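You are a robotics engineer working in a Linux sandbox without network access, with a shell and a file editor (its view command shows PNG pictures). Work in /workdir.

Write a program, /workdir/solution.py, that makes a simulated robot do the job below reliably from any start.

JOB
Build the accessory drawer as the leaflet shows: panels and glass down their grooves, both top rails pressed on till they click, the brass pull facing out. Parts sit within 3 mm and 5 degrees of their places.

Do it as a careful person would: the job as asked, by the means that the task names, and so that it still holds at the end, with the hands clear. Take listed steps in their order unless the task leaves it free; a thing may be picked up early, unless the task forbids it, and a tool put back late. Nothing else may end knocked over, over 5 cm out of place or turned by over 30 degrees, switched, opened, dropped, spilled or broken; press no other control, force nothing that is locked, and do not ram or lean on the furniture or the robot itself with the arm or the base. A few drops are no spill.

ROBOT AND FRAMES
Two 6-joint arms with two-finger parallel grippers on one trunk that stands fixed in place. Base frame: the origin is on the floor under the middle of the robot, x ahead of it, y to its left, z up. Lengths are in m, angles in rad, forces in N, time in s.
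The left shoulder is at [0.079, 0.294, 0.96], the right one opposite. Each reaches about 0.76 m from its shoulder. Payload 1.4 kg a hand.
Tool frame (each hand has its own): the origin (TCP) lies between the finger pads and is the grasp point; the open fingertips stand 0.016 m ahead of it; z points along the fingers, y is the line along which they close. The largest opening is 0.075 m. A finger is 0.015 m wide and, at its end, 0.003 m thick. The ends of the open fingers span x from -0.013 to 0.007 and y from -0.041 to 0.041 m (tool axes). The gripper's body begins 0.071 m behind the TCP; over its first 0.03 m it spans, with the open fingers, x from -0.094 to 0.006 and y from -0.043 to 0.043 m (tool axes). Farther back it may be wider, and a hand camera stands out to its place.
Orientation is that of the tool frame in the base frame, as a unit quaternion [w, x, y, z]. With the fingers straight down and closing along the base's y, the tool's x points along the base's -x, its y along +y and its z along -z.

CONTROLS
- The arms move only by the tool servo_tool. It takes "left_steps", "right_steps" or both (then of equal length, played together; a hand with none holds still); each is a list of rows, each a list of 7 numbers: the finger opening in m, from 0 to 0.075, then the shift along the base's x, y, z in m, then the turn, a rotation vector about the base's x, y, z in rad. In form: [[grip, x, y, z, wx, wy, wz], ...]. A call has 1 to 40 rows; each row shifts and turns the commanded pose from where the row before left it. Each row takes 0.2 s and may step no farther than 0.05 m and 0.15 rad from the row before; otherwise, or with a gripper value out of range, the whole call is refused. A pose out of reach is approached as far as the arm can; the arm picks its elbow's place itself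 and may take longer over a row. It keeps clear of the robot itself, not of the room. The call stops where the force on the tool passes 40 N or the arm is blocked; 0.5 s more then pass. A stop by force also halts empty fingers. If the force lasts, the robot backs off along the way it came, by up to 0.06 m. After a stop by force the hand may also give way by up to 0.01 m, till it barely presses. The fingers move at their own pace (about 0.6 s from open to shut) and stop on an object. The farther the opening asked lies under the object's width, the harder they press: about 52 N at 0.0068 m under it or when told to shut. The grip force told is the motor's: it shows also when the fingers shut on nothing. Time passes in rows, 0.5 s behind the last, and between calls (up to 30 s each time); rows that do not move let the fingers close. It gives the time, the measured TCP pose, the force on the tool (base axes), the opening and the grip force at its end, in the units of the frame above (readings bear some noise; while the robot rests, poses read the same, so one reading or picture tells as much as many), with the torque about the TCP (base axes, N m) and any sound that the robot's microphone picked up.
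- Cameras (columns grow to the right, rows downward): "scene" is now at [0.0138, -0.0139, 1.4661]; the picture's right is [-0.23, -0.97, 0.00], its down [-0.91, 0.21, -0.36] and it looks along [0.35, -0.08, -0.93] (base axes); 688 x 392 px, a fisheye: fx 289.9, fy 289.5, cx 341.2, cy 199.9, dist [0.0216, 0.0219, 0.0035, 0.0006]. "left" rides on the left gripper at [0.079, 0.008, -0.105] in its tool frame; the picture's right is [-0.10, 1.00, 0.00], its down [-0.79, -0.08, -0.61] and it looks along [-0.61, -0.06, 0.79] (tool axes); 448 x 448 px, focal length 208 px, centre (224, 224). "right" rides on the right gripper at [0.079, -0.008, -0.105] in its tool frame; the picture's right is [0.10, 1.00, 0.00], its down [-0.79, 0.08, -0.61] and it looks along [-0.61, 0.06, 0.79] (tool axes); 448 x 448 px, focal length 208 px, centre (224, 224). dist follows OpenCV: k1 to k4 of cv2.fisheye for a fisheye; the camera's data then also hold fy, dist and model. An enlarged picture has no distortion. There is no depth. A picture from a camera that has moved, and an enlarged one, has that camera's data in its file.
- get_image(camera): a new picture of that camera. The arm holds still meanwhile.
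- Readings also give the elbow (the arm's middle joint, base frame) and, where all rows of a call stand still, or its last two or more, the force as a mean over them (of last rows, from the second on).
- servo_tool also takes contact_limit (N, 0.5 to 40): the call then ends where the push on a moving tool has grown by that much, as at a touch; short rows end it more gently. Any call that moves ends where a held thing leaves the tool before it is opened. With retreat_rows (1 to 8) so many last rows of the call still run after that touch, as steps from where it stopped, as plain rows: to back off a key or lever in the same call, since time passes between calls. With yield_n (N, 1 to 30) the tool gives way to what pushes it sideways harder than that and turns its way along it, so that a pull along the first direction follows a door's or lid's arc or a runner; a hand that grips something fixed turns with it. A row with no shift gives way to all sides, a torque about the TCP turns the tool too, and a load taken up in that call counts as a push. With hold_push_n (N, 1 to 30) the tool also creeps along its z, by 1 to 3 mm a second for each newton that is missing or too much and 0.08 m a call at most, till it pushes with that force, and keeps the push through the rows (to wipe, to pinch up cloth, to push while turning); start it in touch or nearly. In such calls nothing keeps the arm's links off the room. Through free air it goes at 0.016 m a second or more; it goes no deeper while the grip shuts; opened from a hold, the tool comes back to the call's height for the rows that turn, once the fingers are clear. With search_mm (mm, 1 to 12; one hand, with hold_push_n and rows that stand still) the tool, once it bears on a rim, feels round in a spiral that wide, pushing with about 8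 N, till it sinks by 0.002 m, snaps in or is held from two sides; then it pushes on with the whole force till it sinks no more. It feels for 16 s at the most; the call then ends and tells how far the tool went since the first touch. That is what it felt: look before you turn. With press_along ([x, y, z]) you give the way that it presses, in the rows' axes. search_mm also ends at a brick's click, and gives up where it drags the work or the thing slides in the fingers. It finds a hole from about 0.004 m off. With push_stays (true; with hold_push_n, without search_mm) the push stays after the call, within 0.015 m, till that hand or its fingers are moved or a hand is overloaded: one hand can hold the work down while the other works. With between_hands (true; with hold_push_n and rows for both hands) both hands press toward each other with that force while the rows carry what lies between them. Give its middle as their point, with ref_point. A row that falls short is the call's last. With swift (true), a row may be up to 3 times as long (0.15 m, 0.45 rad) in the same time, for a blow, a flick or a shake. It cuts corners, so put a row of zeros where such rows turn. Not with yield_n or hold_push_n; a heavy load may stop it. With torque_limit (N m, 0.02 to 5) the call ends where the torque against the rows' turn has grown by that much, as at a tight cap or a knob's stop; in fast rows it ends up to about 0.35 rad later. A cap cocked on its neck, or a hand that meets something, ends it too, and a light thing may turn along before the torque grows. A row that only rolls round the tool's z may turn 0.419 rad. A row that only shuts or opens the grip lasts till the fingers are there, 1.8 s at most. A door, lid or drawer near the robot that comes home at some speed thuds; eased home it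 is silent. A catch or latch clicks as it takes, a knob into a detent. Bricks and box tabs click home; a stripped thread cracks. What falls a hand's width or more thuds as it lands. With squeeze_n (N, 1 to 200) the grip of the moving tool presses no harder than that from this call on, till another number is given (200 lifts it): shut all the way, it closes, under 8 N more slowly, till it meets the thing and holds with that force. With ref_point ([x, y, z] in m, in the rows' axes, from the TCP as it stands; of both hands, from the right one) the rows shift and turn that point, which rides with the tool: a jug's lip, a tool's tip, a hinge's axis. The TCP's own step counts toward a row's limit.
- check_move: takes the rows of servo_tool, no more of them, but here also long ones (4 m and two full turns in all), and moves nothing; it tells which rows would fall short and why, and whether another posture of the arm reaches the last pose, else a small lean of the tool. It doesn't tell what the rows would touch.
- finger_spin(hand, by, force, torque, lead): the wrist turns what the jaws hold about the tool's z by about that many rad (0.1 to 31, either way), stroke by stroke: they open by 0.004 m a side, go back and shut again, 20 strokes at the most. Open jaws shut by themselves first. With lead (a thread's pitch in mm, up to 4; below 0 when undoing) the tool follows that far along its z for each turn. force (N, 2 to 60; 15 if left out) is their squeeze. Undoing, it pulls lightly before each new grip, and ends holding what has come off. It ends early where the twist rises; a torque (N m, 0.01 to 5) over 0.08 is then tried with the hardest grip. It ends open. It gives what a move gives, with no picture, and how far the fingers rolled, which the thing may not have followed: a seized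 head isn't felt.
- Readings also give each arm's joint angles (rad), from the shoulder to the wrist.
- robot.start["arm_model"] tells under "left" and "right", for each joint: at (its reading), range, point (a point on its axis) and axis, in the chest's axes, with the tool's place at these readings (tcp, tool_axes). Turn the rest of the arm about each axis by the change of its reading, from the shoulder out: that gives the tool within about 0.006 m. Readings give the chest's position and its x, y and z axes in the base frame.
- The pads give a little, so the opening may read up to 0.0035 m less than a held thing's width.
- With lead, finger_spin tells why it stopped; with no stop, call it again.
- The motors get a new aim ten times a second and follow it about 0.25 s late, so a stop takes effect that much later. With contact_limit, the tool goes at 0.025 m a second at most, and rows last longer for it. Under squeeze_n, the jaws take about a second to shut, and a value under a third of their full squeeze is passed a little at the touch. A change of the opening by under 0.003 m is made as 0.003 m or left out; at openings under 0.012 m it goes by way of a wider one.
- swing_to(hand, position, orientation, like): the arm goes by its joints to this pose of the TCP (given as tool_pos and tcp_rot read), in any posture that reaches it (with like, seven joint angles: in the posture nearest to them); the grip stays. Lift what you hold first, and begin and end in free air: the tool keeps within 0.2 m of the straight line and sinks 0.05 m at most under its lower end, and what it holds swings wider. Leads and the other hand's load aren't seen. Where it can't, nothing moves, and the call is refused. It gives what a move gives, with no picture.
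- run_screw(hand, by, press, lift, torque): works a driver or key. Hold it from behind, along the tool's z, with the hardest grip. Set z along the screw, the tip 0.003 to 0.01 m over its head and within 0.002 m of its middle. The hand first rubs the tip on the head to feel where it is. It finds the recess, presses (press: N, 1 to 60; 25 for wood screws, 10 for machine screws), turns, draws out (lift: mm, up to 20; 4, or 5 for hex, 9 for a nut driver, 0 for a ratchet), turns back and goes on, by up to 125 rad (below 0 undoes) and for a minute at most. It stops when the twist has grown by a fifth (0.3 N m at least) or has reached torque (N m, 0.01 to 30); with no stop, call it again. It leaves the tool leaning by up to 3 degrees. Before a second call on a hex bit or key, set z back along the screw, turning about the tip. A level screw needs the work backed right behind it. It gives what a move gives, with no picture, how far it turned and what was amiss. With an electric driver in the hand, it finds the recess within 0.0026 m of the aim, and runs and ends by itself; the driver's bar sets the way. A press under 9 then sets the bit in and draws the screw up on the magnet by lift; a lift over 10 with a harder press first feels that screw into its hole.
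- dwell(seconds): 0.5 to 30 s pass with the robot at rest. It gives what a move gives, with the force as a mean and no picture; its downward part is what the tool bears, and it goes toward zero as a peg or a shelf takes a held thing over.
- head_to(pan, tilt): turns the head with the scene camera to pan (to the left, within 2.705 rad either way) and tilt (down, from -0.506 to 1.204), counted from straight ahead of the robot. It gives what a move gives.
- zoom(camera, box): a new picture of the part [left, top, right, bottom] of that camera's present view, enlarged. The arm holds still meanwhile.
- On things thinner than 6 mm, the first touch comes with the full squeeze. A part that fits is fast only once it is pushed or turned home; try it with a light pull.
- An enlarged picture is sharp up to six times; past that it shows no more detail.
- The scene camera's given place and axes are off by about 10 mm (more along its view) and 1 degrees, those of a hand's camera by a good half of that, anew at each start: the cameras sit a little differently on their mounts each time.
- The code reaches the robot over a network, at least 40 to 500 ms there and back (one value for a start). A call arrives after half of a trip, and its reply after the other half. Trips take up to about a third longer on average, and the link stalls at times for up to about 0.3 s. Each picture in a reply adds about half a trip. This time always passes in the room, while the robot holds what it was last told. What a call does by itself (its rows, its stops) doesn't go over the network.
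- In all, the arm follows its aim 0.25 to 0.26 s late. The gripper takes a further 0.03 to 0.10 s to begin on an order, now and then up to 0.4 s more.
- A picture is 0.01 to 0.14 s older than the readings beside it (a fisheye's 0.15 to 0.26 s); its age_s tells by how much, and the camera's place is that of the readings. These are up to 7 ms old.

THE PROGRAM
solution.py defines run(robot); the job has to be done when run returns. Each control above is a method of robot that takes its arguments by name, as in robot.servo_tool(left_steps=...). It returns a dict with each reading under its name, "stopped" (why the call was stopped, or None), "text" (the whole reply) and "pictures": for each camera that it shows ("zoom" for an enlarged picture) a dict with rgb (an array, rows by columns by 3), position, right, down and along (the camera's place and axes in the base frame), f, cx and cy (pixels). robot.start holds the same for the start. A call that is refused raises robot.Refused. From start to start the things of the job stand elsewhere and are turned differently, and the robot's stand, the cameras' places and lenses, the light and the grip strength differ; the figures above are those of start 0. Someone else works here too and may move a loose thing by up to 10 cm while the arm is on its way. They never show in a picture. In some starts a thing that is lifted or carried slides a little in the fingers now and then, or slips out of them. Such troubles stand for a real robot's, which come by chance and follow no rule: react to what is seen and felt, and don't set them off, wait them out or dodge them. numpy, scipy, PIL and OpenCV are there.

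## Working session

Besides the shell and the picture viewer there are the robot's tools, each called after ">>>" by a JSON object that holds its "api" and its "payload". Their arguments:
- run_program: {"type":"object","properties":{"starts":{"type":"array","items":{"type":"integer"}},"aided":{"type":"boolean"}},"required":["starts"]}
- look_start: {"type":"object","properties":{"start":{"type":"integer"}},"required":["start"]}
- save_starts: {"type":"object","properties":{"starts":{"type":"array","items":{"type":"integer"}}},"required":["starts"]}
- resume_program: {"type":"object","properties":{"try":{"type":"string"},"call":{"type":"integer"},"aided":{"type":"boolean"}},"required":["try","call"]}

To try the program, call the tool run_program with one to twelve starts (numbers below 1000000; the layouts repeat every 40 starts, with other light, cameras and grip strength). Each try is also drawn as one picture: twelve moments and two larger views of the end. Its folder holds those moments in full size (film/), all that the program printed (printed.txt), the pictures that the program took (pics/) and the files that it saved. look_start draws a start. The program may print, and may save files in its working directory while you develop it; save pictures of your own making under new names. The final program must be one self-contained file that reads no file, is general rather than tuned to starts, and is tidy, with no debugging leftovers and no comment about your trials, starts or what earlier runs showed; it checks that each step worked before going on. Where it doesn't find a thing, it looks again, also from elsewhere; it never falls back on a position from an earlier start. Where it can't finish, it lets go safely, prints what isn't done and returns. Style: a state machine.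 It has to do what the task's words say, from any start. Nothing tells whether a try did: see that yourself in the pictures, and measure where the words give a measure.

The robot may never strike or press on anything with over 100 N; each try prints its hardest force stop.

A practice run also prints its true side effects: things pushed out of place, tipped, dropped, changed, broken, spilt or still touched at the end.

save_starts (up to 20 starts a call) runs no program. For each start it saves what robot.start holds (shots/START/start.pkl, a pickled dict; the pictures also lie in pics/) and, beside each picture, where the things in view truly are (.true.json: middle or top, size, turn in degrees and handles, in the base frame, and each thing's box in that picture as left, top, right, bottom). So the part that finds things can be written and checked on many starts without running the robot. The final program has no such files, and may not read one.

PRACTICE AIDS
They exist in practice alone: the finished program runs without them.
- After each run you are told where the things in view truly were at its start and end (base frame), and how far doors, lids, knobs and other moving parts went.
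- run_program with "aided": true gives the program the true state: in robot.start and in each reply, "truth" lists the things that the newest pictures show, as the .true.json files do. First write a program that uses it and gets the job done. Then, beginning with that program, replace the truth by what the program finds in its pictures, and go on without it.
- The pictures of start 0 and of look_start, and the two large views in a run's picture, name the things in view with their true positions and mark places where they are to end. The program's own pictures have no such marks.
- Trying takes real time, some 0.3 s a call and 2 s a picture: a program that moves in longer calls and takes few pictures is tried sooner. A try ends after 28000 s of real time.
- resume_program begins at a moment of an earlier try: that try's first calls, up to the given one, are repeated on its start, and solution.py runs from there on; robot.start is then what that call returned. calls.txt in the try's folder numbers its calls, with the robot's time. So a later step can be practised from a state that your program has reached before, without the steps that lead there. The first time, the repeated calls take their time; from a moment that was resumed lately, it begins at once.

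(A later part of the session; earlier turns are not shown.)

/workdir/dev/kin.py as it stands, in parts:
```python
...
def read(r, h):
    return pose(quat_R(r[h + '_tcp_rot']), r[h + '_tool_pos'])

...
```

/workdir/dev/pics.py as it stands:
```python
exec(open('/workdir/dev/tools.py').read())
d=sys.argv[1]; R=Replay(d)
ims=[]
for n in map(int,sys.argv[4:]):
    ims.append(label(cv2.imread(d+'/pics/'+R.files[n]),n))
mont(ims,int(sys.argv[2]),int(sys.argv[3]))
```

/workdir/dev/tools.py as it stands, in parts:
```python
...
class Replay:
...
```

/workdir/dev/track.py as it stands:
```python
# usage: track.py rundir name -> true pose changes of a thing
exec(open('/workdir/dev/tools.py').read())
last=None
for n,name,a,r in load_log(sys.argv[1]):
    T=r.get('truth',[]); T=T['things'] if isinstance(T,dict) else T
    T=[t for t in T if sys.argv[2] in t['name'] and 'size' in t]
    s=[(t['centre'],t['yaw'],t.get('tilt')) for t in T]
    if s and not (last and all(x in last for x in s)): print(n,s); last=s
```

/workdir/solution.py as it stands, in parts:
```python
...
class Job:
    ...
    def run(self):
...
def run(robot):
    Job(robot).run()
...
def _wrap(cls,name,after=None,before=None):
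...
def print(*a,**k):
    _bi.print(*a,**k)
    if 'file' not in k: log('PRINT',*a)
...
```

```bash
cd /workdir && sed -n 260,517p src/d_world.py
```

```text
        return View(self.zoom(name, np.r_[middle - half, middle + half]), camera)

    def hand_views(self, arm, thing=None):
        """The hand camera's picture, and an enlarged one if they are meant to show the small pull."""
        views = [View(self.listen(self.robot.get_image(camera=arm.name))['pictures'][arm.name], arm.camera)]
        if isinstance(thing, Pull):
            views.append(self.close_view(apply(thing.world, 1.8 * thing.shape.box), arm))
        return views

    def overview(self):
        return [View(self.zoom('scene', (x, 100, x + 175, 275)), self.head) for x in (130, 260, 390)]

    # fitting

    def fit(self, views, bodies, unknowns):
        return Fit(views, bodies, unknowns, sum((arm.bodies for arm in self.arms), self.things + [self.trunk]))

    def best_pose(self, body, frames, doubt, views):
        """Fit the body from each of these poses and keep the best, in doubt the first; returns its support."""
        results = []
        for enough in (-np.inf, 0.75):
            for frame in frames:
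                body.expect(frame, doubt)
                support = self.fit(views, [body], [body]).search(enough).support()
                merit = support + 0.03 * (not results) - 0.1 * (body.world[2, 2] < 0.5)
                results.append((merit, support, frame, (body.local, body.cov)))
            _, support, frame, state = max(results, key=lambda result: result[0])
            frames = [frame] if support < 0.75 else []
        body.expect(*state)
        return support

    def resting_pose(self, part, frames, doubt, views):
        """Fit the part, and slide it along the line of sight until it rests on something; returns its support."""
        support = self.best_pose(part, frames, doubt, views)
        if isinstance(part, Pull) and support < 0.65 and part.colour_suits(views[0]) > 0.7:
            self.best_pose(part, [part.world] + part.tilted(part.world), doubt, views)
        if part.lookalikes():
            support = self.best_pose(part, [part.world] + part.lookalikes(), doubt / 9, views)
        sight = (part.world - views[0].camera.world)[:3, 3]
        steps = np.arange(-25, 15, 0.25)[:, None] * MM * sight / norm(sight)
        gaps = clearance(part.hull + steps[:, None], self.obstacles(part))
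        if isinstance(part, Panel):
            sunk = -MM - clearance(part.hull + steps[:, None], [self.table] + self.marks())
            gaps = np.maximum(sunk, gaps - 6 * MM).clip(0)
        misfit = abs(gaps) + 0.15 * norm(steps)
        part.local = shift(*steps[misfit.argmin()]) @ part.local
        adrift = isinstance(part, Panel) and misfit.min() > 1.5 * MM
        return support * (0.5 if adrift else part.colour_suits(views[0]))

    def observe(self, views, marks, thing=None, doubts=None):
        """Fit the thing, and the hands that took the pictures, against the marks.

        Each has a narrow doubt, and wider ones for when the narrow one explains little.
        Returns how well the thing shows, and how well the marks show to the camera that sees them worst.
        Less is asked of the head, from which the arms hide much.
        """
        cameras = [view.camera for view in views]
        arms = [arm for arm in self.arms if arm.camera in cameras]
        unknowns = {arm.hand: [arm.hand.cov + times * arm.DRIFT for times in (0, 4, 25)] for arm in arms}
        if self.head in cameras:
            unknowns[self.drawer] = self.drawer.DOUBT / 30, self.drawer.DOUBT / 4
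        if thing:
            unknowns[thing] = doubts
        starts, results = [body.local for body in unknowns], []
        for wide, enough in enumerate((0.72, 0.6, 0)):
            for (body, choices), start in zip(unknowns.items(), starts):
                body.expect(start, choices[min(wide, len(choices) - 1)])
            fit = self.fit(views, marks + [thing] * bool(thing and thing not in marks), list(unknowns)).search(0.8 if len(views) > 2 else 0.9)
            by_camera = [fit.support(marks, [view for view in views if view.camera is camera]) + 0.12 * (camera is self.head)
                         for camera in cameras]
            shows = fit.support(thing and [thing]), min(by_camera)
            results.append((fit.support() - 0.04 * wide, shows, [dict(vars(body)) for body in unknowns]))
            _, shows, states = max(results, key=lambda result: result[0])
            if min(shows) > enough:
                break
        for body, state in zip(unknowns, states):
            vars(body).update(state)
        for arm in arms:
            arm.learn() if shows[1] > 0.45 else arm.predict()
        return shows

    # finding things

    def calibrate_hand(self, arm):
        """Find how the hand's camera sits on its mount, from the outline of the fingers."""
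        view = View(self.zoom(arm.name, (110, 130, 340, 360)), arm.camera)
        if Fit([view], arm.fingers, [arm.camera], [arm.hand]).search().support() < 0.7:
            arm.camera.expect(arm.camera.prior, arm.camera.prior_cov)
            return False
        arm.camera.loosen(spread(0.02, 0.1))
        return True

    def find_board(self, views):
        """The board lies level, so it also tells how the head camera sits."""
        self.head.expect(told_pose(views[0].lens), spread(1, [8, 8, 14]))
        plan = Plan(views, BOARD_TOP, self.AREA, 6 * MM)
        mat = tinge(plan.colour, -AMBER), list(product((-410, -370, 370, 410), (-130, 0, 130)))
        for place in plan.find((437.5, 167.5), -AMBER, np.arange(-110, -69) * DEG, 3, *mat):
            self.head.local = self.head.prior
            self.board.expect(flat_pose(*place), spread([0, 0, 2], [20, 20, 0]))
            if Fit(views, [self.board], [self.head, self.board], []).search().support() > 0.52:
                return True
        return False

    def find_drawer(self, views):
        yaw = yaw_of(self.drawer.world)
        plan = Plan(views, BOARD_TOP + 0.01, self.AREA, 5 * MM)
        frames = [flat_pose(*place) for place in plan.find((150, 110), -DARK, yaw + np.arange(-90, 90, 2) * DEG, 4)]
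        return self.best_pose(self.drawer, frames + [self.drawer.world], spread([0, 0, 3], [9, 9, 0]), views) > 0.5

    def tell_front(self):
        """The glass has the narrower grooves."""
        frame = self.drawer.world
        views = [self.close_view(apply(frame, block(x - 15, x + 15, y - 15, y + 15, 0, PIN_TOP) * MM))
                 for x in (-139, 139) for y in (-99, 99)]
        supports = [self.best_pose(self.drawer, [frame @ turn], self.drawer.DOUBT / 80, views) for turn in Part.TURNS]
        self.drawer.local = frame @ Part.TURNS[np.argmax(supports)]
        return np.ptp(supports) > 0.02

    def guesses(self, part, views):
        """Sets of poses in which the part might rest, each with a doubt: as it was or in a seat below, in its rack, elsewhere."""
        last, half = part.world, part.half_lying
        seats = [seat for seat in self.drawer.world @ self.free_seats(part) if norm((seat - last)[:2, 3]) < 0.015]
        if part.found:
            yield [last] + part.tilted(last) + seats, part.doubt
        if seats:
            yield seats, part.guided_doubt()
        if part.rack is not None:
            rack = self.board.world @ part.rack
            yield part.tilted(rack), part.DOUBT
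            yield [rack @ shift(along) for along in (0, 0.02, -0.02)], part.DROPPED
        plan = Plan(views, BOARD_TOP + 2 * half[2], self.AREA, 2.5 * MM)
        standing = [ground.blocks[1:] for ground in (self.board, self.drawer, self.backdrop)]
        others = [other.blocks for other in self.parts if other.found and other is not part]
        plan.blank(views[0].camera.world[:3, 3], np.concatenate(standing + others))
        tint = -DARK if part.shape.tint is None else part.shape.tint
        for place in plan.find(half[:2] / MM, tint, np.arange(0, np.pi, 2 * MM / half[0]), 4, *part.cues(plan)):
            yield part.lying_at(place, last)

    def mere_stripe(self, rail, views):
        """How much speaks against a rail here: edges that run on past its ends, or holes turned aside without a mishap."""
        beyond = [Body(rail.shape, None, rail.world @ shift(2 * end[0])) for end in rail.ends]
        runs_on = max(self.fit(views, [body], [body]).refine().support() for body in beyond)
        return max(runs_on - 0.4, 0) + 0.15 * (abs(rail.world[2, 2]) < 0.75 and not rail.failures)

    def find_part(self, part, views, arm=None):
        """Look closely at each place where the part might be; places where it was sought in vain count less."""
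        part.attach(None)
        best = (-np.inf, part.local)
        for rank, (frames, doubt) in enumerate(self.guesses(part, views)):
            support = self.resting_pose(part, frames, doubt, [self.close_view(apply(frames[0], part.shape.box), arm)])
            if isinstance(part, Rail):
                support -= self.mere_stripe(part, views)
            merit = support - 0.15 * len(part.failures_here()) - 0.04 * rank
            if support > part.SURE and merit > best[0]:
                best = merit, part.local
            if merit > max(part.SURE + 0.1, 0.6) + 0.17 * bool(part.failures):
                break
        part.found, part.local = best[0] > -np.inf, best[1]
        return part.found

    def survey(self):
        """Find the board, the drawer and the panels, which together fix the head camera's place."""
        views = self.overview()
        if not (self.find_board(views) and self.find_drawer(views)):
            return False
        level = [self.drawer] + [part for part in self.to_do if isinstance(part, Panel) and self.find_part(part, views)]
        for thing in level:
            thing.loosen(spread([0, 0, 0.5], [4, 4, 0]))
        fit = self.fit(views, [self.board] + level, [self.head, self.board] + level).refine()
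        return fit.support([self.board]) > 0.58 and (self.parts[0].done or self.tell_front())

    def follow_drawer(self, views):
        drawer, last = self.drawer, self.drawer.local
        if self.best_pose(drawer, [last], drawer.DOUBT, views) > 0.8 or self.find_drawer(views):
            return True
        drawer.local = last
        return False

    def follow_board(self, views):
        self.board.expect(self.board.local, spread([0, 0, 0.2], [1, 1, 0]))
        return self.fit(views, [self.board], [self.board]).refine(1.0).support() > 0.5

    def refresh(self):
        """Follow what has moved, and search for what is missing; returns whether the drawer and the board are seen."""
        views = self.overview()
        if not (self.follow_drawer(views) and self.follow_board(views)):
            return False
        for part in self.to_do:
            self.find_part(part, views)
        return True

    # looking closely

    def marks(self, thing=None):
        """What stands fast, to place the hands by; the thing looked at counts only if it is held."""
        fast = [self.board, self.drawer] + [part for part in self.parts if part.done]
        return [mark for mark in fast if mark is not thing] + [thing] * bool(thing and thing.parent)

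    def locate(self, arm):
        """Place the hand by its own picture; returns how well the marks show."""
        return self.observe(self.hand_views(arm), self.marks())[1]

    def glance(self, arm, thing, doubt):
        """Place the hand and the thing by the hand's own picture; returns how well the thing shows."""
        return self.observe(self.hand_views(arm, thing), self.marks(thing), thing, (doubt, doubt))[0]

    def examine(self, arm, thing):
        """A first look from the hand at the thing that it is to take; returns how well that shows."""
        if isinstance(thing, Panel) and (thing.failures or thing.fallen or thing.parent):
            views = self.hand_views(arm) + [self.close_view(thing.box)]
            shows = self.observe(views, self.marks(thing), thing, (thing.DROPPED / 2, 2 * thing.DROPPED))[0]
            if thing.lookalikes() and not thing.parent:
                shows = self.best_pose(thing, [thing.world] + thing.lookalikes(), thing.DROPPED / 50, views)
            return shows
        if not isinstance(thing, Pull):
            return self.glance(arm, thing, thing.DOUBT / 2)
        whole, close = self.hand_views(arm, thing)
        self.observe([whole], self.marks())
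        return self.resting_pose(thing, [thing.world] + thing.tilted(thing.world), thing.DOUBT, [close])

    def see_load(self, arm):
        """Find how the part lies in the hand; returns how well it and the marks show."""
        part = arm.load
        views = self.hand_views(arm, part) + [self.close_view(np.vstack([part.box, self.drawer.box]))]
        pinched = spread(0.7, 0.6)
        return self.observe(views, self.marks(part), part, [pinched + part.slide_doubt() * k for k in (0.05, 1)])

    def confirm(self, part, arms):
        """Whether the part, seen by all cameras, suits its believed pose better than a reversed or tipped one."""
        believed = part.local
        views = [self.close_view(apply(part.world, 1.8 * part.shape.box), arm) for arm in [None] + arms]
        rolls = [0] if part.parent else [0, 20, -20]
        frames = [believed @ turn @ pose(rot_x(roll * DEG)) for roll, turn in product(rolls, Part.TURNS)]
        self.best_pose(part, frames, part.DOUBT / 9, views)
        return near(believed, part.local, 6, 3)

    def compare(self, task, watcher, doubt=None):
        """Place the part against its goal, from the head and from a watching hand.

        Without a doubt given, the part is taken to be in its guides. Returns how well all shows.
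        """
        part, holder = task.thing, task.thing.parent
        wide = spread(1, 3) + (part.slide_doubt() if holder else 0)
        if doubt is None:
            lifted = to_twist(inv(task.over_goal(0)) @ part.world) * [0, 1, 0, 0, 0, 1]
            part.parent, part.local, doubt = task.base, task.goal @ from_twist(lifted), part.guided_doubt()
        boxes, marks, views = part.end_boxes(), [task.base], []
        if isinstance(part, Pull):
            boxes, marks = [np.vstack(boxes)] + self.glass.end_boxes(), [task.base, self.glass]
            views = [self.close_view(boxes[0], task.arm)]
            task.arm.loosen(spread(0.3, np.sqrt(doubt[5, 5]) / MM))
        views += [self.close_view(np.vstack(boxes))] + [self.close_view(box, watcher) for box in boxes]
        shows = self.observe(views, marks, part, (doubt, wide))
        part.attach(holder)
        return min(shows)
```

```bash
cd /workdir && for d in runs/03[4-8]_*; do awk -v d=$d '/TELL_WAY_ROUND/{f=1} f&&/ obs/{t=$0} f&&/best brass/{sub(/.* T /,"T ",t); print d, $0, t; f=0}' $d/dbg.txt; done | cut -c1-150
```

```text
runs/034_start108    452 best brass pull 0.87 (350.1 1.1 875.3 | y-107.6 p-0.8 r-0.1) T 92/63/83/00/82 d[-0.0 0.1 0.0|-0.3 0.0 0.4]
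runs/035_start110    434 best brass pull 0.81 (277.5 -103.4 871.5 | y-89.9 p-0.2 r0.3) T 83/44/87/00/86 d[-0.3 0.6 0.1|-0.8 0.0 0.8]
runs/035_start113    469 best brass pull 0.73 (342.9 -0.3 874.1 | y-132.1 p0.2 r0.1) T 86/60/73/00/67 d[-0.1 -0.3 -0.2|0.3 -0.1 0.5]
runs/035_start114    460 best brass pull 0.83 (419.7 -38.1 871.5 | y167.6 p-1.0 r-0.6) T 82/82/80/00/00 d[-0.4 -0.6 0.0|0.4 -0.1 0.3]
runs/035_start115    468 best brass pull 0.89 (438.3 79.3 869.2 | y-129.5 p-0.3 r0.7) T 87/78/93/00/60 d[-0.1 0.3 -0.1|0.2 -0.0 0.0]
runs/035_start116    508 best brass pull 0.83 (343.6 16.0 872.5 | y-129.6 p0.5 r1.0) T 86/68/82/00/84 d[0.0 0.0 0.0|0.2 -0.0 0.4]
runs/035_start117    534 best brass pull 0.88 (537.9 74.8 875.6 | y151.1 p-0.7 r1.9) T 85/80/74/00/00 d[0.4 -0.2 -0.2|0.5 0.0 0.4]
runs/035_start118    471 best brass pull 0.76 (253.8 -72.2 866.1 | y-99.3 p0.2 r0.6) T 82/00/90/00/90 d[0.3 0.4 0.2|-0.3 0.0 0.3]
runs/035_start119    539 best brass pull 0.76 (272.6 -133.5 867.5 | y-89.0 p0.5 r1.2) T 87/44/58/57/00 d[0.3 0.1 -0.3|-0.2 0.1 -0.3]
runs/035_start120    548 best brass pull 0.89 (447.4 53.0 869.6 | y-124.6 p-0.2 r1.8) T 91/78/90/00/88 d[-0.0 0.5 -0.5|-0.5 0.3 -0.6]
runs/035_start121    482 best brass pull 0.85 (295.7 23.8 869.2 | y-123.3 p-0.6 r0.8) T 92/80/82/00/00 d[-0.2 -0.1 -0.1|0.2 -0.0 0.4]
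runs/035_start122    440 best brass pull 0.87 (309.9 25.0 877.6 | y-127.7 p0.4 r1.2) T 88/75/86/00/00 d[-0.1 -0.3 0.3|0.6 -0.1 0.4]
runs/035_start123    429 best brass pull 0.77 (350.3 -220.9 871.1 | y-47.8 p-1.2 r-0.4) T 79/60/73/00/00 d[-0.3 -0.3 -0.1|-0.0 -0.0 -0.1]
runs/036_start124    418 best brass pull 0.71 (319.7 21.7 867.4 | y24.8 p0.3 r-0.6) T 91/00/38/00/00 d[0.1 0.1 -0.1|-0.1 -0.0 0.3]
runs/036_start124    466 best brass pull 0.71 (319.1 21.8 866.6 | y25.2 p0.8 r-0.3) T 92/00/35/00/00 d[0.0 0.0 -0.0|0.0 0.0 -0.0]
runs/036_start124    513 best brass pull 0.76 (319.7 22.7 872.2 | y-155.0 p-1.4 r0.5) T 93/00/60/00/00 d[0.1 0.0 -0.0|-0.2 -0.0 0.4]
runs/036_start125    436 best brass pull 0.78 (314.7 -88.6 878.5 | y-90.6 p-1.3 r-2.2) T 80/75/72/77/00 d[-0.5 -0.6 0.2|0.2 -0.0 0.3]
runs/036_start126    556 best brass pull 0.79 (400.5 -52.8 871.5 | y-128.8 p3.2 r-0.2) T 82/69/63/00/00 d[-0.0 0.6 -0.0|-0.1 -0.1 -0.1]
runs/036_start127    479 best brass pull 0.86 (322.7 -22.6 878.7 | y-131.8 p-0.0 r0.8) T 89/70/90/71/00 d[-0.4 -0.1 0.2|0.5 -0.0 0.6]
runs/036_start128    469 best brass pull 0.71 (417.1 -111.7 861.4 | y16.7 p-0.7 r0.8) T 92/00/44/00/00 d[-0.0 -0.2 0.0|0.0 -0.0 0.1]
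runs/036_start129    412 best brass pull 0.89 (522.7 -136.7 872.4 | y80.2 p0.4 r-0.8) T 88/77/87/81/00 d[-0.3 -0.2 0.2|0.4 0.2 -0.3]
runs/036_start130    501 best brass pull 0.81 (363.4 97.0 872.9 | y178.2 p-0.0 r1.9) T 86/83/71/00/00 d[0.5 0.7 -0.1|-0.1 0.1 0.3]
runs/036_start131    398 best brass pull 0.79 (332.4 -191.8 874.1 | y-90.0 p-0.7 r-0.7) T 92/77/65/65/00 d[-0.4 -0.1 -0.1|0.3 0.1 0.3]
runs/036_start132    494 best brass pull 0.88 (468.1 -107.2 868.3 | y61.8 p-0.3 r-1.1) T 77/76/67/00/00 d[-0.5 -0.8 -0.1|-0.7 -0.2 0.4]
runs/036_start133    561 best brass pull 0.83 (321.5 86.1 872.2 | y-136.5 p0.7 r-0.2) T 84/71/86/00/00 d[-0.1 -0.3 -0.3|0.3 0.1 0.3]
runs/036_start134    465 best brass pull 0.83 (306.5 -113.4 872.8 | y-136.6 p1.6 r-0.4) T 90/79/82/00/00 d[-0.1 1.2 0.0|-0.0 0.0 0.8]
runs/036_start135    434 best brass pull 0.87 (347.0 30.2 874.1 | y-130.7 p0.8 r-0.7) T 93/00/79/00/00 d[0.1 0.6 0.1|-0.6 -0.0 0.9]
runs/037_start126    475 best brass pull 0.79 (397.8 -53.2 872.1 | y-127.7 p0.4 r0.1) T 73/80/80/00/00 d[-0.0 0.7 -0.5|0.4 -0.1 0.6]
runs/037_start136    421 best brass pull 0.82 (468.6 -20.6 869.3 | y165.5 p-0.6 r-0.1) T 86/75/75/00/00 d[-0.0 -0.3 0.0|0.9 -0.1 0.7]
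runs/037_start137    426 best brass pull 0.88 (302.8 -129.2 877.5 | y-90.8 p0.1 r0.8) T 91/77/81/00/00 d[0.2 -0.1 -0.1|0.3 0.0 0.3]
runs/037_start138    532 best brass pull 0.82 (310.1 -40.7 872.1 | y-121.8 p1.0 r-0.5) T 95/00/71/00/75 d[-0.2 0.4 -0.0|-0.4 0.0 0.5]
runs/037_start139    474 best brass pull 0.87 (356.0 -41.1 871.9 | y-133.6 p-2.6 r0.8) T 88/50/82/00/60 d[0.1 -0.9 -0.2|1.0 0.0 -1.1]
runs/037_start140    557 best brass pull 0.76 (444.0 -34.0 872.1 | y149.2 p-0.8 r0.8) T 89/42/89/00/00 d[0.4 -0.3 -0.2|0.4 0.0 0.2]
runs/037_start141    514 best brass pull 0.83 (471.1 -84.3 866.4 | y152.3 p-1.1 r0.3) T 80/83/80/00/00 d[-0.0 -0.8 -0.2|0.9 0.1 0.7]
runs/037_start142    407 best brass pull 0.74 (297.6 47.7 873.2 | y-123.2 p-1.4 r0.2) T 88/45/85/00/67 d[-0.2 -0.7 0.1|0.5 -0.3 0.9]
runs/037_start143    445 best brass pull 0.80 (342.6 103.3 872.5 | y-121.6 p-0.9 r0.2) T 85/70/84/00/78 d[-0.2 -0.6 0.1|0.5 -0.1 0.6]
runs/037_start144    464 best brass pull 0.77 (302.6 -16.4 871.5 | y-131.3 p1.3 r-1.7) T 84/56/86/00/00 d[-0.4 0.3 -0.1|-0.4 -0.1 0.8]
runs/037_start145    466 best brass pull 0.85 (391.3 88.8 877.5 | y-128.9 p0.3 r0.7) T 95/00/75/00/00 d[0.1 0.5 -0.1|-0.5 0.0 0.7]
runs/037_start146    411 best brass pull 0.89 (407.8 -70.6 866.5 | y157.9 p-1.1 r-0.8) T 90/75/86/00/00 d[-0.4 -0.5 -0.1|0.8 -0.0 0.5]
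runs/038_start147    557 best brass pull 0.85 (399.9 -35.2 877.1 | y-131.8 p0.4 r2.1) T 81/79/80/00/83 d[0.6 0.0 -0.5|0.3 -0.0 0.5]
runs/038_start148    491 best brass pull 0.81 (351.4 11.3 876.7 | y-107.0 p0.2 r-0.2) T 93/78/72/00/74 d[-0.3 0.5 0.0|-0.6 0.1 0.8]
runs/038_start149    477 best brass pull 0.85 (471.2 -36.1 865.8 | y159.5 p-0.6 r0.5) T 82/84/85/00/00 d[0.1 -0.2 -0.1|0.4 -0.0 0.3]
runs/038_start150    428 best brass pull 0.77 (271.5 -99.2 867.8 | y-90.3 p0.1 r0.5) T 84/86/71/00/94 d[-0.1 1.5 -0.1|-0.2 0.0 0.6]
runs/038_start151    540 best brass pull 0.77 (414.6 -23.9 874.6 | y-123.6 p0.5 r-0.7) T 75/62/84/00/00 d[-0.3 -0.1 0.5|0.1 -0.3 0.2]
runs/038_start152    460 best brass pull 0.88 (404.6 98.4 871.3 | y-144.8 p-0.3 r0.5) T 91/00/70/00/00 d[0.2 0.0 -0.1|-0.8 0.1 1.9]
runs/038_start152    556 best brass pull 0.59 (409.4 95.6 869.2 | y-144.8 p0.2 r0.3) T 93/00/24/00/00 d[-0.1 0.0 0.1|0.0 -0.1 -0.2]
runs/038_start153    451 best brass pull 0.62 (356.4 -13.7 872.1 | y-131.4 p0.2 r-2.8) T 74/51/51/00/00 d[-0.1 0.2 0.1|-0.1 -0.0 -0.2]
runs/038_start153    541 best brass pull 0.86 (355.0 -12.0 874.9 | y-131.7 p1.7 r-1.9) T 84/00/76/00/00 d[-0.3 0.7 0.1|-0.7 -0.0 1.0]
runs/038_start154    428 best brass pull 0.86 (387.4 -38.4 874.2 | y169.7 p-0.1 r-1.1) T 88/85/80/00/86 d[-0.0 -0.4 0.1|0.3 -0.0 0.3]
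runs/038_start155    478 best brass pull 0.82 (445.5 92.9 872.7 | y-128.3 p-1.0 r0.6) T 86/75/84/00/00 d[-0.1 -0.5 -0.0|1.2 -0.2 1.0]
runs/038_start156    479 best brass pull 0.78 (352.2 19.1 873.9 | y-130.1 p0.3 r0.7) T 83/68/71/00/00 d[-0.0 -0.3 0.3|0.5 -0.2 0.8]
runs/038_start157    498 best brass pull 0.79 (386.9 33.6 875.8 | y-124.5 p0.1 r1.1) T 84/00/71/00/00 d[0.4 -0.0 0.1|0.1 0.1 -0.2]
runs/038_start158    478 best brass pull 0.79 (266.1 -64.0 868.0 | y-105.2 p0.9 r0.5) T 85/04/82/00/82 d[0.2 0.9 -0.2|-0.8 -0.0 1.0]
```

```bash
cd /workdir && export OMP_NUM_THREADS=1 && cat dev/tools.py | head -80; python dev/track.py runs/038_start153 pull | tail -30; python dev/pics.py runs/038_start153 3 330 449 450 451 539 540 541
```

```text
import glob,pickle,json,time,sys,os
import numpy as np,cv2
os.system("rm -f /tmp/a.png")
np.set_printoptions(precision=3,suppress=True,linewidth=170)
for f in sorted(glob.glob('/workdir/src/*.py')): exec(compile(open(f).read(),f,'exec'))
def overlay(view,bodies,scenery=None,k=1,step=5):
    im=np.asarray(view.lens['rgb'])[...,::-1].copy()
    if k!=1: im=cv2.resize(im,None,fx=k,fy=k,interpolation=cv2.INTER_CUBIC)
    cols=[(0,0,255),(0,200,0),(255,0,255),(255,100,0),(0,140,255),(200,200,0)]
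    for i,b in enumerate(bodies):
        if not len(b.shape.points): continue
        p,px,n=view.edge_points(b,scenery or bodies,step/k,5000)
        for u,v in (px+.5)*k-.5: cv2.circle(im,(int(round(u*4)),int(round(v*4))),3,cols[i%6],-1,cv2.LINE_AA,2)
    return im
def mont(ims,cols,size=None,out='/tmp/a.png'):
    size=size or ims[0].shape[1]
    ims=[cv2.resize(i,(size,int(i.shape[0]*size/i.shape[1])),interpolation=cv2.INTER_AREA if i.shape[1]>size else cv2.INTER_CUBIC) for i in ims]
    h=max(i.shape[0] for i in ims); rows=(len(ims)+cols-1)//cols
    W=np.zeros((rows*h,cols*size,3),np.uint8)
    for k,i in enumerate(ims): W[k//cols*h:k//cols*h+i.shape[0],k%cols*size:(k%cols+1)*size]=i
    cv2.imwrite(out,W)
def label(im,t):
    cv2.putText(im,str(t),(4,16),cv2.FONT_HERSHEY_SIMPLEX,0.55,(0,0,0),3); cv2.putText(im,str(t),(4,16),cv2.FONT_HERSHEY_SIMPLEX,0.55,(0,255,255),1); return im
def show(T):
    e=Rotation.from_matrix(T[:3,:3]).as_euler('ZYX',degrees=True)
    return '(%.1f %.1f %.1f | y%.1f p%.1f r%.1f)'%(*T[:3,3]*1000,*e)
def tw(T):
    t=to_twist(T); return '[%.2f %.2f %.2f deg %.1f %.1f %.1f mm]'%(*t[:3]/DEG,*t[3:]/MM)
def sd(c):
    t=np.sqrt(np.diag(c)); return '<%.2f %.2f %.2f deg %.2f %.2f %.2f mm>'%(*t[:3]/DEG,*t[3:]/MM)
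def load_log(d):
    out=[]; f=open(d+'/log.pkl','rb')
    while True:
        try: out.append(pickle.load(f))
        except EOFError: return out
class EndOfLog(BaseException): pass
class Replay:
    class Refused(Exception): pass
    def __init__(s,d):
        s.d=d; s.log=load_log(d); s.n=0; s.t=0
        fs=sorted((f for f in os.listdir(d+'/pics') if f.endswith('png') and not f.startswith('000')),key=lambda f:int(f.split('_')[0]))
        s.files=dict(zip([e[0] for e in s.log[1:] if e[3].get('pictures')],fs)); s.start=s.get(0)
    def get(s,n):
        r=dict(s.log[n][3]); s.t=r.get('time_s',s.t)
        if 'refused' in r: raise s.Refused(r['refused'])
        r['pictures']={c:dict(p,rgb=cv2.imread(s.d+'/pics/'+(s.files[n] if n else '000_%s.png'%c))[...,::-1]) for c,p in r['pictures'].items()}
        return r
    def __getattr__(s,name):
        def call(**a):
            s.n+=1
            if s.n>=len(s.log) or s.log[s.n][1]!=name: raise EndOfLog((s.n,name))
            return s.get(s.n)
        return call
def true_things(s):
    T={}
    for c in ('scene','left','right'):
        for t in json.load(open(f'/workdir/shots/{s%40}/pics/000_{c}.true.json'))['things']:
            if 'size' in t: T[(t['name'],tuple(t['centre']))]=t
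    return list(T.values())
log=print
def det_sets():
    class O: start=pickle.load(open('/workdir/shots/0/start.pkl','rb'))
    for s,head,L,pics,T in pickle.load(open('/workdir/dev/det.pkl','rb')):
        w=World(O); w.arms=[]; w.head.local=head
        for p in w.parts[:4]: p.found=True
        for b,l in zip(w.things,L): b.local=l
        yield s,w,[View(p,w.head) for p in pics],[(t,View(p,w.head),f) for t,p,f in T]
def crop(im,view,body,m=15):
    px=view.project(body.box)[0]; c=(px.min(0)+px.max(0))/2; h=(px.max(0)-px.min(0)).max()/2+m
    k=im.shape[0]/view.size[1]
    return cv2.getRectSubPix(im,(int(2*h*k),)*2,tuple(map(float,c*k)))
def true_world(s):
    class O: start=pickle.load(open('/workdir/shots/%d/start.pkl'%s,'rb'))
    w=World(O); P={}
    for t in true_things(s):
        n=t['name'][:2]; T=flat_pose(*t['centre'][:2],(t['yaw']+(90 if n in('si','to') else 0))*DEG,t['centre'][2])
        if n=='br': T=shift(z=.001)@T@pose(rot_x(t['tilt']*DEG))
        if n=='to': T=shift(z=.001)@T
        P.setdefault(n,[]).append(T)
    w.board.local=P['ba'][0]@inv(w.parts[0].rack); w.board.local[2,3]=BOARD_TOP
43 [([0.586, -0.446, 0.808], -118.0, 14)]
47 [([0.586, -0.45, 0.765], -119.0, 17)]
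48 [([0.586, -0.45, 0.761], -119.0, 17)]
49 [([0.585, -0.449, 0.758], -119.0, 17)]
50 [([0.585, -0.449, 0.756], -118.0, 16)]
432 [([0.585, -0.449, 0.756], -119.0, 16)]
433 [([0.578, -0.446, 0.776], -119.0, 14)]
436 [([0.579, -0.446, 0.776], -119.0, 14)]
437 [([0.352, -0.007, 0.877], 48.0, 1)]
438 [([0.351, -0.007, 0.876], 48.0, 1)]
444 [([0.351, -0.007, 0.876], 49.0, 1)]
457 [([0.347, -0.003, 0.854], 48.0, 1)]
463 [([0.347, -0.003, 0.849], 48.0, 2)]
469 [([0.347, -0.003, 0.835], 48.0, 2)]
475 [([0.346, -0.004, 0.824], 48.0, 2)]
482 [([0.348, -0.005, 0.822], 49.0, 27)]
521 [([0.348, -0.006, 0.822], 49.0, 26)]
522 [([0.343, -0.001, 0.867], 49.0, 24)]
525 [([0.343, -0.001, 0.868], 49.0, 24)]
526 [([0.382, -0.001, 0.871], 49.0, 25)]
527 [([0.35, -0.005, 0.876], -131.0, 2)]
531 [([0.35, -0.005, 0.875], -131.0, 2)]
547 [([0.344, -0.003, 0.843], -132.0, 0)]
553 [([0.345, -0.004, 0.843], -132.0, 0)]
554 [([0.346, -0.004, 0.843], -132.0, 0)]
559 [([0.347, -0.004, 0.835], -131.0, 1)]
565 [([0.348, -0.004, 0.828], -131.0, 1)]
571 [([0.347, -0.004, 0.825], -131.0, 1)]
577 [([0.347, -0.004, 0.825], -132.0, 1)]
578 [([0.346, -0.004, 0.824], -131.0, 3)]
```

View /tmp/a.png

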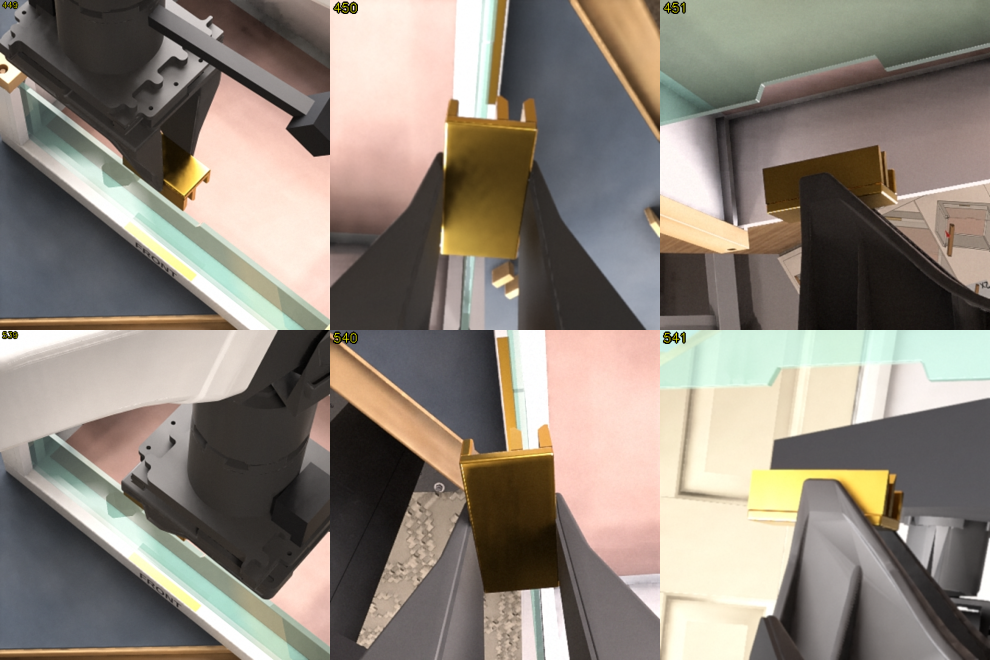

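```bash
cd /workdir && cat dev/at.py; sed -n 80,140p dev/tools.py; grep -n "def pull_shape" -A14 src/a_geom.py; sed -n '/^class Fit/,/^class Plan/p' src/b_vision.py
```

```text
# usage: at.py rundir call [call..] -> /tmp/at_<call>.pkl: deep copy of world + args before that observe
exec(open('/workdir/dev/tools.py').read())
d=sys.argv[1]; NS=[int(a) for a in sys.argv[2:]]
exec(compile(open(d+'/solution.py').read(),'solution.py','exec'))
R=Replay(d); Recorder=lambda r:r; log=lambda *a:None
class Stub: pass
def snap(w,*a):
    if R.n in NS:
        r=w.robot; w.robot=None
        pickle.dump((w,a,JOB.task),open('/tmp/at_%s_%d.pkl'%(d.split('start')[1],R.n),'wb')); w.robot=r
_wrap(World,'observe',None,snap)
R.log=R.log[:max(NS)+1]
try: run(R)
except EndOfLog as e: _bi.print('end',e)
    w.board.local=P['ba'][0]@inv(w.parts[0].rack); w.board.local[2,3]=BOARD_TOP
    w.drawer.local=P['dr'][0]; w.drawer.local[2,3]=BOARD_TOP
    for p,T in zip(w.parts,P['ba']+P['si']+P['gl']+(P['to']*2)[:2]+P['br']): p.local=T; p.found=True
    if len(P['to'])==1: w.parts[5].found=False
    return w
_RP={}
def load_case(c):
    R=_RP.setdefault(c['d'],None) or Replay(c['d']); _RP[c['d']]=R
    if not hasattr(R,'w') or not isinstance(R.__dict__.get('w'),World): R.w=World(R)
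    w=R.w; B=[w.head,w.board,w.drawer]+w.parts+[b for a in w.arms for b in a.bodies]
    for b,l,p in zip(B,c['local'],c['parent']): b.expect(l,spread(0,0)); b.parent=None if p is None else B[p]
    for p,f,dn in zip(w.parts,c['found'],c['done']): p.found=f; p.done=dn
    for a,t,l in zip(w.arms,c['tool'],c['load']): a.tool=t; a.load=B[l] if l else None
    views=[View(list(R.get(n)['pictures'].values())[0],B[k]) for n,k in zip(c['ns'],c['cams'])]
    return w,B,views
def load_snap(f):
    _RP.clear(); __import__('gc').collect()
    c=pickle.load(open(f,'rb')); w,B,_=load_case(c); R=_RP[c['d']]; pics=[]
    for a,(e,ec),t in zip(w.arms,c['error'],c['tool']): a.error,a.error_cov=e,ec; a.angles=a.solve(t); a.predict()
    for n in range(c['n']+1,len(R.log)):
        if R.log[n][1]!='zoom': break
        pics.append(R.get(n)['pictures']['zoom'])
    views=[View(p,w.head) for p in pics[:20]]
    def cv(points,arm=None):
        def sc(v):
            px,dp=v.project(points); return v.frames(px,dp).mean()*3+np.ptp(px,axis=0).max()/v.size[0]-norm(px.mean(0)/v.size-0.5)
        return max(views,key=sc)
    w.close_view=cv; w.overview=lambda: views[:3]
    return w
268:def pull_shape():
269-    outline = [(-12.4, -4.7), (-12.25, 8.75), (12.25, 8.75), (12.4, -9), (10.9, -9), (9.2, -6.6), (9.2, 5.4),
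270-               (4.6, 5.4), (4.6, -6.6), (2.9, -9), (1.2, -9), (1.2, 5.4), (-9.5, 5.4), (-9.5, -4.7)]
271-    near, far = ([(x, y, z) for y, z in outline] for x in (-24, 24))
272-    blocks = [block(-24, 24, y0, y1, z, 9) for y0, y1, z in (
273-        (-12.5, 12.5, 5.4), (-12.5, -9.5, -4.7), (1.2, 4.6, -6.6), (9.2, 12.5, -6.6), (1.2, 2.9, -9), (10.9, 12.5, -9))]
274-    return Shape(blocks, loop(near) + loop(far) + list(zip(near[:4], far[:4])), AMBER)
275-
276-
277-def finger_shape(side):
278-    levels = [(15.8, -5, 2.6), (4, -16, 4.7), (-11.3, -25.8, 7.45), (-41, -45, 19.8), (-55, -100, 25), (-70, -100, 25)]
279-    cuts = [rectangle(back, 6, 0, side * thick, z) for z, back, thick in levels]
280-    outline = [(6, side * thick, z) for z, _, thick in levels[3::-1]] + [(6, 0, 15.8)]
281-    outline += [(back, 0, z) for z, back, _ in levels[:4]]
282-    return Shape([np.array(a + b, float) for a, b in chain(cuts)], chain(outline), DARK, coarse=12)
class Fit:
    """Moves uncertain poses until the edges of the bodies lie on those in the views.

    A guess is a change of all unknown poses, counted in their standard deviations.
    """
    TRUST = 0.15

    def __init__(self, views, bodies, unknowns, scenery):
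        self.views, self.bodies, self.unknowns, self.scenery = views, bodies, unknowns, scenery
        self.roots = [np.linalg.cholesky(u.prior_cov) for u in unknowns]
        self.size = 6 * len(unknowns)
        self.random = np.random.default_rng(0)
        self.labels = np.zeros((0, 2), int)
        self.matched = np.zeros(0)

    @property
    def moved(self):
        return np.concatenate([np.linalg.solve(root, to_twist(inv(u.prior) @ u.local))
                               for u, root in zip(self.unknowns, self.roots)])

    def move(self, guess):
        for unknown, root, own in zip(self.unknowns, self.roots, guess.reshape(-1, 6)):
            unknown.local = unknown.prior @ from_twist(root @ own)

    def support(self, bodies=None, views=None):
        """Share of the edge points that found an edge."""
        chosen = (np.isin(self.labels[:, 0], [self.views.index(view) for view in views or self.views])
                  & np.isin(self.labels[:, 1], [self.bodies.index(body) for body in bodies or self.bodies]))
        return self.matched[chosen].sum() / (chosen.sum() + 3)

    def merit(self):
        return self.support() - 0.001 * (self.moved ** 2).sum()

    def refine(self, *widths):
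        for width in (*widths, 0.0, 0.0):
            self.improve(width)
        return self

    def search(self, enough=0.9):
        """Settle on the nearest good fit; if it leaves much unexplained, try farther ones."""
        merit, best = self.refine(1.0, 0.25).merit(), self.moved
        if merit > enough:
            return self
        self.move(np.zeros(self.size))
        for width in (1.0, 0.5, 0.5):
            before = merit
            for guess in self.leaps(width):
                self.move(guess)
                if self.refine(0.25, 0.08).merit() > merit:
                    merit, best = self.merit(), self.moved
            self.move(best)
            if merit > enough or (width < 1 and merit < before + 0.02):
                break
        return self.refine()

    def slope(self, view, body, points, directions):
        """How far the points go along these directions in the picture for each part of a guess."""
        frame = view.camera.world
        local = apply(inv(frame), points)
        zoom = view.lens['f'] / local[:, 2]
        rate = np.c_[directions, -(directions * local[:, :2]).sum(1) / local[:, 2]] * zoom[:, None] @ frame[:3, :3].T
        columns = []
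        for unknown, root in zip(self.unknowns, self.roots):
            sign = body.rides_on(unknown) * 1.0 - view.camera.rides_on(unknown)
            pull = rate @ unknown.world[:3, :3]
            columns.append(sign * np.c_[np.cross(apply(inv(unknown.world), points), pull), pull] @ root)
        return np.hstack(columns), np.hypot(0.7, 0.2 * MM * zoom)

    def gather(self, step, most, columns_of):
        """For all edge points: their slope across the edge, their slack, and the given columns."""
        found = {}
        for (v, view), (b, body) in product(enumerate(self.views), enumerate(self.bodies)):
            points, pixels, normals = view.edge_points(body, self.scenery, step, most)
            if len(points):
                slope, slack = self.slope(view, body, points, normals)
                found[v, b] = (slope, slack, *columns_of(view, body, points, pixels, normals, norm(slope), slack))
        self.labels = np.repeat(list(found), [len(rows[0]) for rows in found.values()], 0).reshape(-1, 2)
        self.matched = np.zeros(len(self.labels))
        return [np.concatenate(column).astype(np.float32) for column in zip(*found.values())]

    def scatter(self, count):
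        return self.random.normal(size=(count, self.size)) * self.random.uniform(0.4, 1.5, (count, 1))

    def pulled(self, guesses, slope, grip, miss):
        """The guesses after one step toward edges that hold each point with `grip` and lie `miss` away."""
        exact = slope.astype(float)
        products = (exact[:, :, None] * exact[:, None]).reshape(len(slope), -1)
        stiffness = self.TRUST * (grip @ products).reshape(-1, self.size, self.size) + np.eye(self.size)
        force = self.TRUST * (grip * miss) @ exact - guesses
        return guesses + np.linalg.solve(stiffness, force[..., None])[..., 0], stiffness

    def best_of(self, guesses, scores, count):
        return guesses[np.argsort((guesses ** 2).sum(1) - 4 * self.TRUST * scores)[:count]]

    def improve(self, width):
        """Look for edges across the model's edges, `width` standard deviations wide, and move onto them."""
        def columns_of(view, body, points, pixels, normals, sway, slack):
            return view.edges_near(body, pixels, normals, np.minimum(3 * width * sway + 4 * slack, 150), 6 if width else 2)

        columns = self.gather(*((7, 150) if width else (4, 400)), columns_of)
        if not columns:
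            return
        slope, slack, offset, weight = columns
        offset, weight = offset.T[:, None].copy(), weight.T[:, None].copy()
        start = self.moved

        def closeness(guesses, blur, rows=slice(None)):
            scale = np.hypot(slack[rows], np.float32(blur * width) * norm(slope[rows]))
            miss = offset[..., rows] - (guesses - start).astype(np.float32) @ slope[rows].T
            return 1 / (1 + (miss / scale) ** 2), miss, scale

        def scores(guesses, blur, stride=1):
            rows = slice(None, None, stride)
            return (weight[..., rows] * closeness(guesses, blur, rows)[0]).max(0).sum(1) * stride

        guesses = start[None]
        if width:
            tries = start + width * self.scatter(3000)
            guesses = np.vstack([guesses, self.best_of(tries, scores(tries, 0.15, len(slope) // 200 + 1), 60)])
        for blur, count in ((0.2, 61), (0.15, 61), (0.1, 40), (0.07, 24), (0.05, 16), (0.03, 12), (0.02, 8), (0.01, 1)):
            close, miss, scale = closeness(guesses, blur)
            grip = weight * (close / scale) ** 2 + 1e-12
            guesses, stiffness = self.pulled(guesses, slope, grip.sum(0), (grip * miss).sum(0) / grip.sum(0))
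            guesses = self.best_of(guesses, scores(guesses, blur), count)
        self.matched = ((abs(closeness(guesses, 0)[1]) < 1.6 * slack) & (weight > 0.15)).any(0)[0]
        self.move(guesses[0])
        cov = inv(stiffness[0])
        for k, (unknown, root) in enumerate(zip(self.unknowns, self.roots)):
            unknown.cov = root @ cov[6 * k:6 * k + 6, 6 * k:6 * k + 6] @ root.T

    def leaps(self, width):
        """A few unlike guesses, from all that the doubts allow, that bring the model near edges of its own direction."""
        def columns_of(view, body, points, pixels, normals, sway, slack):
            ways = [self.slope(view, body, points, np.tile(axis, (len(points), 1)))[0] for axis in np.eye(2)]
            return pixels, normals, np.stack(ways, 1)

        start = self.moved
        columns = self.gather(9, 110 // len(self.views), columns_of)
        if not columns:
            return []
        slope, slack, pixels, normals, ways = columns
        facing = np.round(np.arctan2(normals[:, 1], normals[:, 0]) * 8 / np.pi).astype(int) % 8
        shares = [self.labels[:, 0] == v for v in range(len(self.views))]
        pixels, normals = pixels @ np.complex64([1, 1j]), normals @ np.complex64([1, -1j])
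        ways = ways.reshape(-1, self.size).T

        def closeness(guesses, blur):
            spots = pixels + ((guesses - start).astype(np.float32) @ ways).view(np.complex64)
            gaps = np.hstack([view.to_edge(spots[:, own], facing[own]) for view, own in zip(self.views, shares)])
            scale = np.hypot(1.5 * slack, np.float32(blur * width) * norm(slope))
            return 1 / (1 + (gaps.real ** 2 + gaps.imag ** 2) / scale ** 2), gaps, scale

        def best(guesses, blur, count):
            scores = np.concatenate([closeness(some, blur)[0].sum(1) for some in np.array_split(guesses, 8)])
            return self.best_of(guesses, 4 * scores, count)

        def unlike(guesses, count):
            shifts, kept = guesses @ (slope / slack[:, None]).T, []
            while len(guesses) and len(kept) < count:
                kept.append(guesses[0])
                far = ((shifts - shifts[0]) ** 2).mean(1) > 9
                guesses, shifts = guesses[far], shifts[far]
            return np.array(kept)

        leaders, tries = start[None], start + width * self.scatter(6000)
        for _ in range(3):
            guesses = best(tries, 0.15, 200)
            for blur in (0.3, 0.2, 0.2, 0.15, 0.1, 0.1, 0.05):
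                close, gaps, scale = closeness(guesses, blur)
                guesses = self.pulled(guesses, slope, 4 * (close / scale) ** 2, (gaps * normals).real)[0]
            leaders = unlike(best(np.vstack([leaders, guesses]), 0.0, None), 10)
            tries = np.repeat(leaders, 200, 0) + 0.5 * width * self.scatter(200 * len(leaders))
        return leaders[:3]


class Plan:
```

```bash
cd /workdir && ls dev runs/038_start153 | head -80; cat dev/hook.py | head -90
```

```text
dev:
at.py
bench.py
c1.pkl
c2.pkl
calls.py
cases.py
cmp.py
det.pkl
drop.py
e1.py
e2.py
e3.py
e4.py
e5.py
e6.py
e7.py
e8.py
e9.py
ed.py
elbows.py
ends.py
enters.py
fallen.py
fault.py
feas.py
fing.py
fliptest.py
fpics.py
g1.py
g2.py
g3.py
geo.py
hook.py
kin.py
looks.py
mk
mkpull.py
mont.py
moved.py
ovsets.py
path.py
pic.py
pics.py
pseudo.py
pulldim.py
pullfind.py
pullsets.pkl
pulltest.py
reach.py
rec.py
recov.py
replay.py
seg.sh
selfc.py
simplan.py
snap.py
snaps
solution_033.py
src_026
src_032
src_033
src_035
src_037
src_038
src_before_handover
t1.py
tools.py
track.py
verify.py

runs/038_start153:
calls.txt
dbg.txt
film
film.png
log.pkl
pics
printed.txt
solution.py
np.set_printoptions(precision=2,suppress=True,linewidth=170)
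import functools as _ft
def _wrap(cls,name,after=None,before=None):
    f=getattr(cls,name)
    @_ft.wraps(f)
    def g(s,*a,**k):
        if before: before(s,*a,**k)
        r=f(s,*a,**k)
        if after: after(s,r,*a,**k)
        return r
    setattr(cls,name,g)
def _nm(b): return getattr(b,'name','board')
_fits=[]
_wrap(World,'fit',lambda w,r,*a: _fits.append(r))
def _obs(w,shows,views,marks,thing=None,doubts=None):
    arms=[a for a in w.arms if any(v.camera is a.camera for v in views)]
    k=int(np.argmax([f.support()-0.04*i for i,f in enumerate(_fits)])); fit=w._last=_fits[k]
    sup=lambda bs:'/'.join('%02.0f'%(100*fit.support(bs,[v])) for v in views)
    log('  ',w.robot.n,'obs'+['','nW','mwX'][len(_fits)-1][k:k+1],' '.join(a.name[0]+tw(inv(a.tool)@a.hand.world) for a in arms),'M',sup(marks),*(['T',sup([thing]),'d'+tw(inv(thing.prior)@thing.local)] if thing else []))
_wrap(World,'observe',_obs,lambda *a: _fits.clear())
_wrap(World,'best_pose',lambda w,r,b,fr,d,v: log('  ',w.robot.n,'best',_nm(b),'%.2f'%r,show(b.world)),lambda *a: _fits.clear())
_wrap(World,'listen',lambda w,r,rd: log('  ',w.robot.n,'HEARD',rd['heard']) if rd.get('heard') else None)
def _task(p,t):
    if t: log(type(t).__name__.upper().replace('TRANSFER','TASK'),t.thing.name,t.arm.name,'to',t.base and _nm(t.base),'take',show(t.take),*([] if t.goal is None else ['goal',show(t.goal if t.goal.ndim==2 else t.goal[-1]),t.goal.shape[:-2]]))
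_wrap(Job,'approach',None,lambda j: (log(j.robot.n,'%.0fs'%j.robot.t,'APPROACH'), j.task.giver and (_task(0,j.task),log('   meeting',show(j.task.thing.world)))))
_wrap(Planner,'next_transfer',_task)
_wrap(Mover,'can_travel',lambda m,r,a,t: log('   lookout',r and show(t)))
_wrap(Job,'measure',lambda j,r,d=None: log('      OFF',(j.offset/MM).ravel().round(1),'roll %.1f'%(to_twist(inv(j.task.over_goal(0))@j.task.thing.world)[0]/DEG),'lead',((j.task.arm.aim-j.task.arm.tool)[:3,3]/MM).round(0),'inhand',tw(j.task.hold@inv(j.task.arm.hand.world)@j.task.thing.world)))
_wrap(Mover,'set_grip',lambda m,r,a,o: log('   grip',a.opening))
_wrap(Mover,'press',lambda m,r,a,f: log('   push',f,a.force,show(a.tool),show(a.aim)))
_wrap(Arm,'update',lambda a,r,rd: setattr(a,'force',np.array(rd[a.name+'_contact_force'])))
for _n,_f in list(vars(Job).items()):
    if callable(_f) and _f.__code__.co_argcount==1 and _n not in ('run','check_load') and not hasattr(_f,'__wrapped__'):
        _wrap(Job,_n,None,lambda j,_n=_n: log(j.robot.n,'%.0fs'%j.robot.t,_n.upper()))
import builtins as _bi
def print(*a,**k):
    _bi.print(*a,**k)
    if 'file' not in k: log('PRINT',*a)
def run(robot):
    global JOB
    JOB=Job(Recorder(robot))
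    try: JOB.run()
    except Exception:
        import traceback; log(traceback.format_exc()); print('CRASH',traceback.format_exc()[-300:])
```

```bash
cd /workdir && export OMP_NUM_THREADS=1 && cat > dev/atconf.py <<'E'
# usage: atconf.py rundir -> dev/conf/<start>_<call>.pkl: state before each confirm
exec(open('/workdir/dev/tools.py').read())
d=sys.argv[1]
exec(compile(open(d+'/solution.py').read(),'solution.py','exec'))
R=Replay(d); Recorder=lambda r:r; log=lambda *a:None
os.makedirs('/workdir/dev/conf',exist_ok=True)
def snap(w,part,arms):
    B=[w.head,w.board,w.drawer]+w.parts+[b for a in w.arms for b in a.bodies]
    ix=lambda b:None if b is None else [k for k,x in enumerate(B) if x is b][0]
    c=dict(d=d,n=R.n,local=[b.local for b in B],parent=[ix(b.parent) for b in B],found=[p.found for p in w.parts],done=[p.done for p in w.parts],
      tool=[a.tool for a in w.arms],load=[ix(a.load) for a in w.arms],ns=[R.n+1,R.n+2,R.n+3],cams=[0]+[ix(a.camera) for a in arms])
    pickle.dump(c,open('/workdir/dev/conf/%s_%d.pkl'%(d.split('start')[1],R.n),'wb'))
_wrap(World,'confirm',None,snap)
try: run(R)
except EndOfLog as e: _bi.print('end',e)
E
(time python dev/atconf.py runs/038_start153) 2>&1 | tail -5 & (python dev/atconf.py runs/036_start124) 2>&1 | tail -5; wait; ls dev/conf
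```

```text
The drawer is built.
The drawer is built.

real	4m20.249s
user	4m9.893s
sys	0m2.775s
124_415.pkl
124_463.pkl
124_510.pkl
124_544.pkl
153_448.pkl
153_538.pkl
153_584.pkl
```

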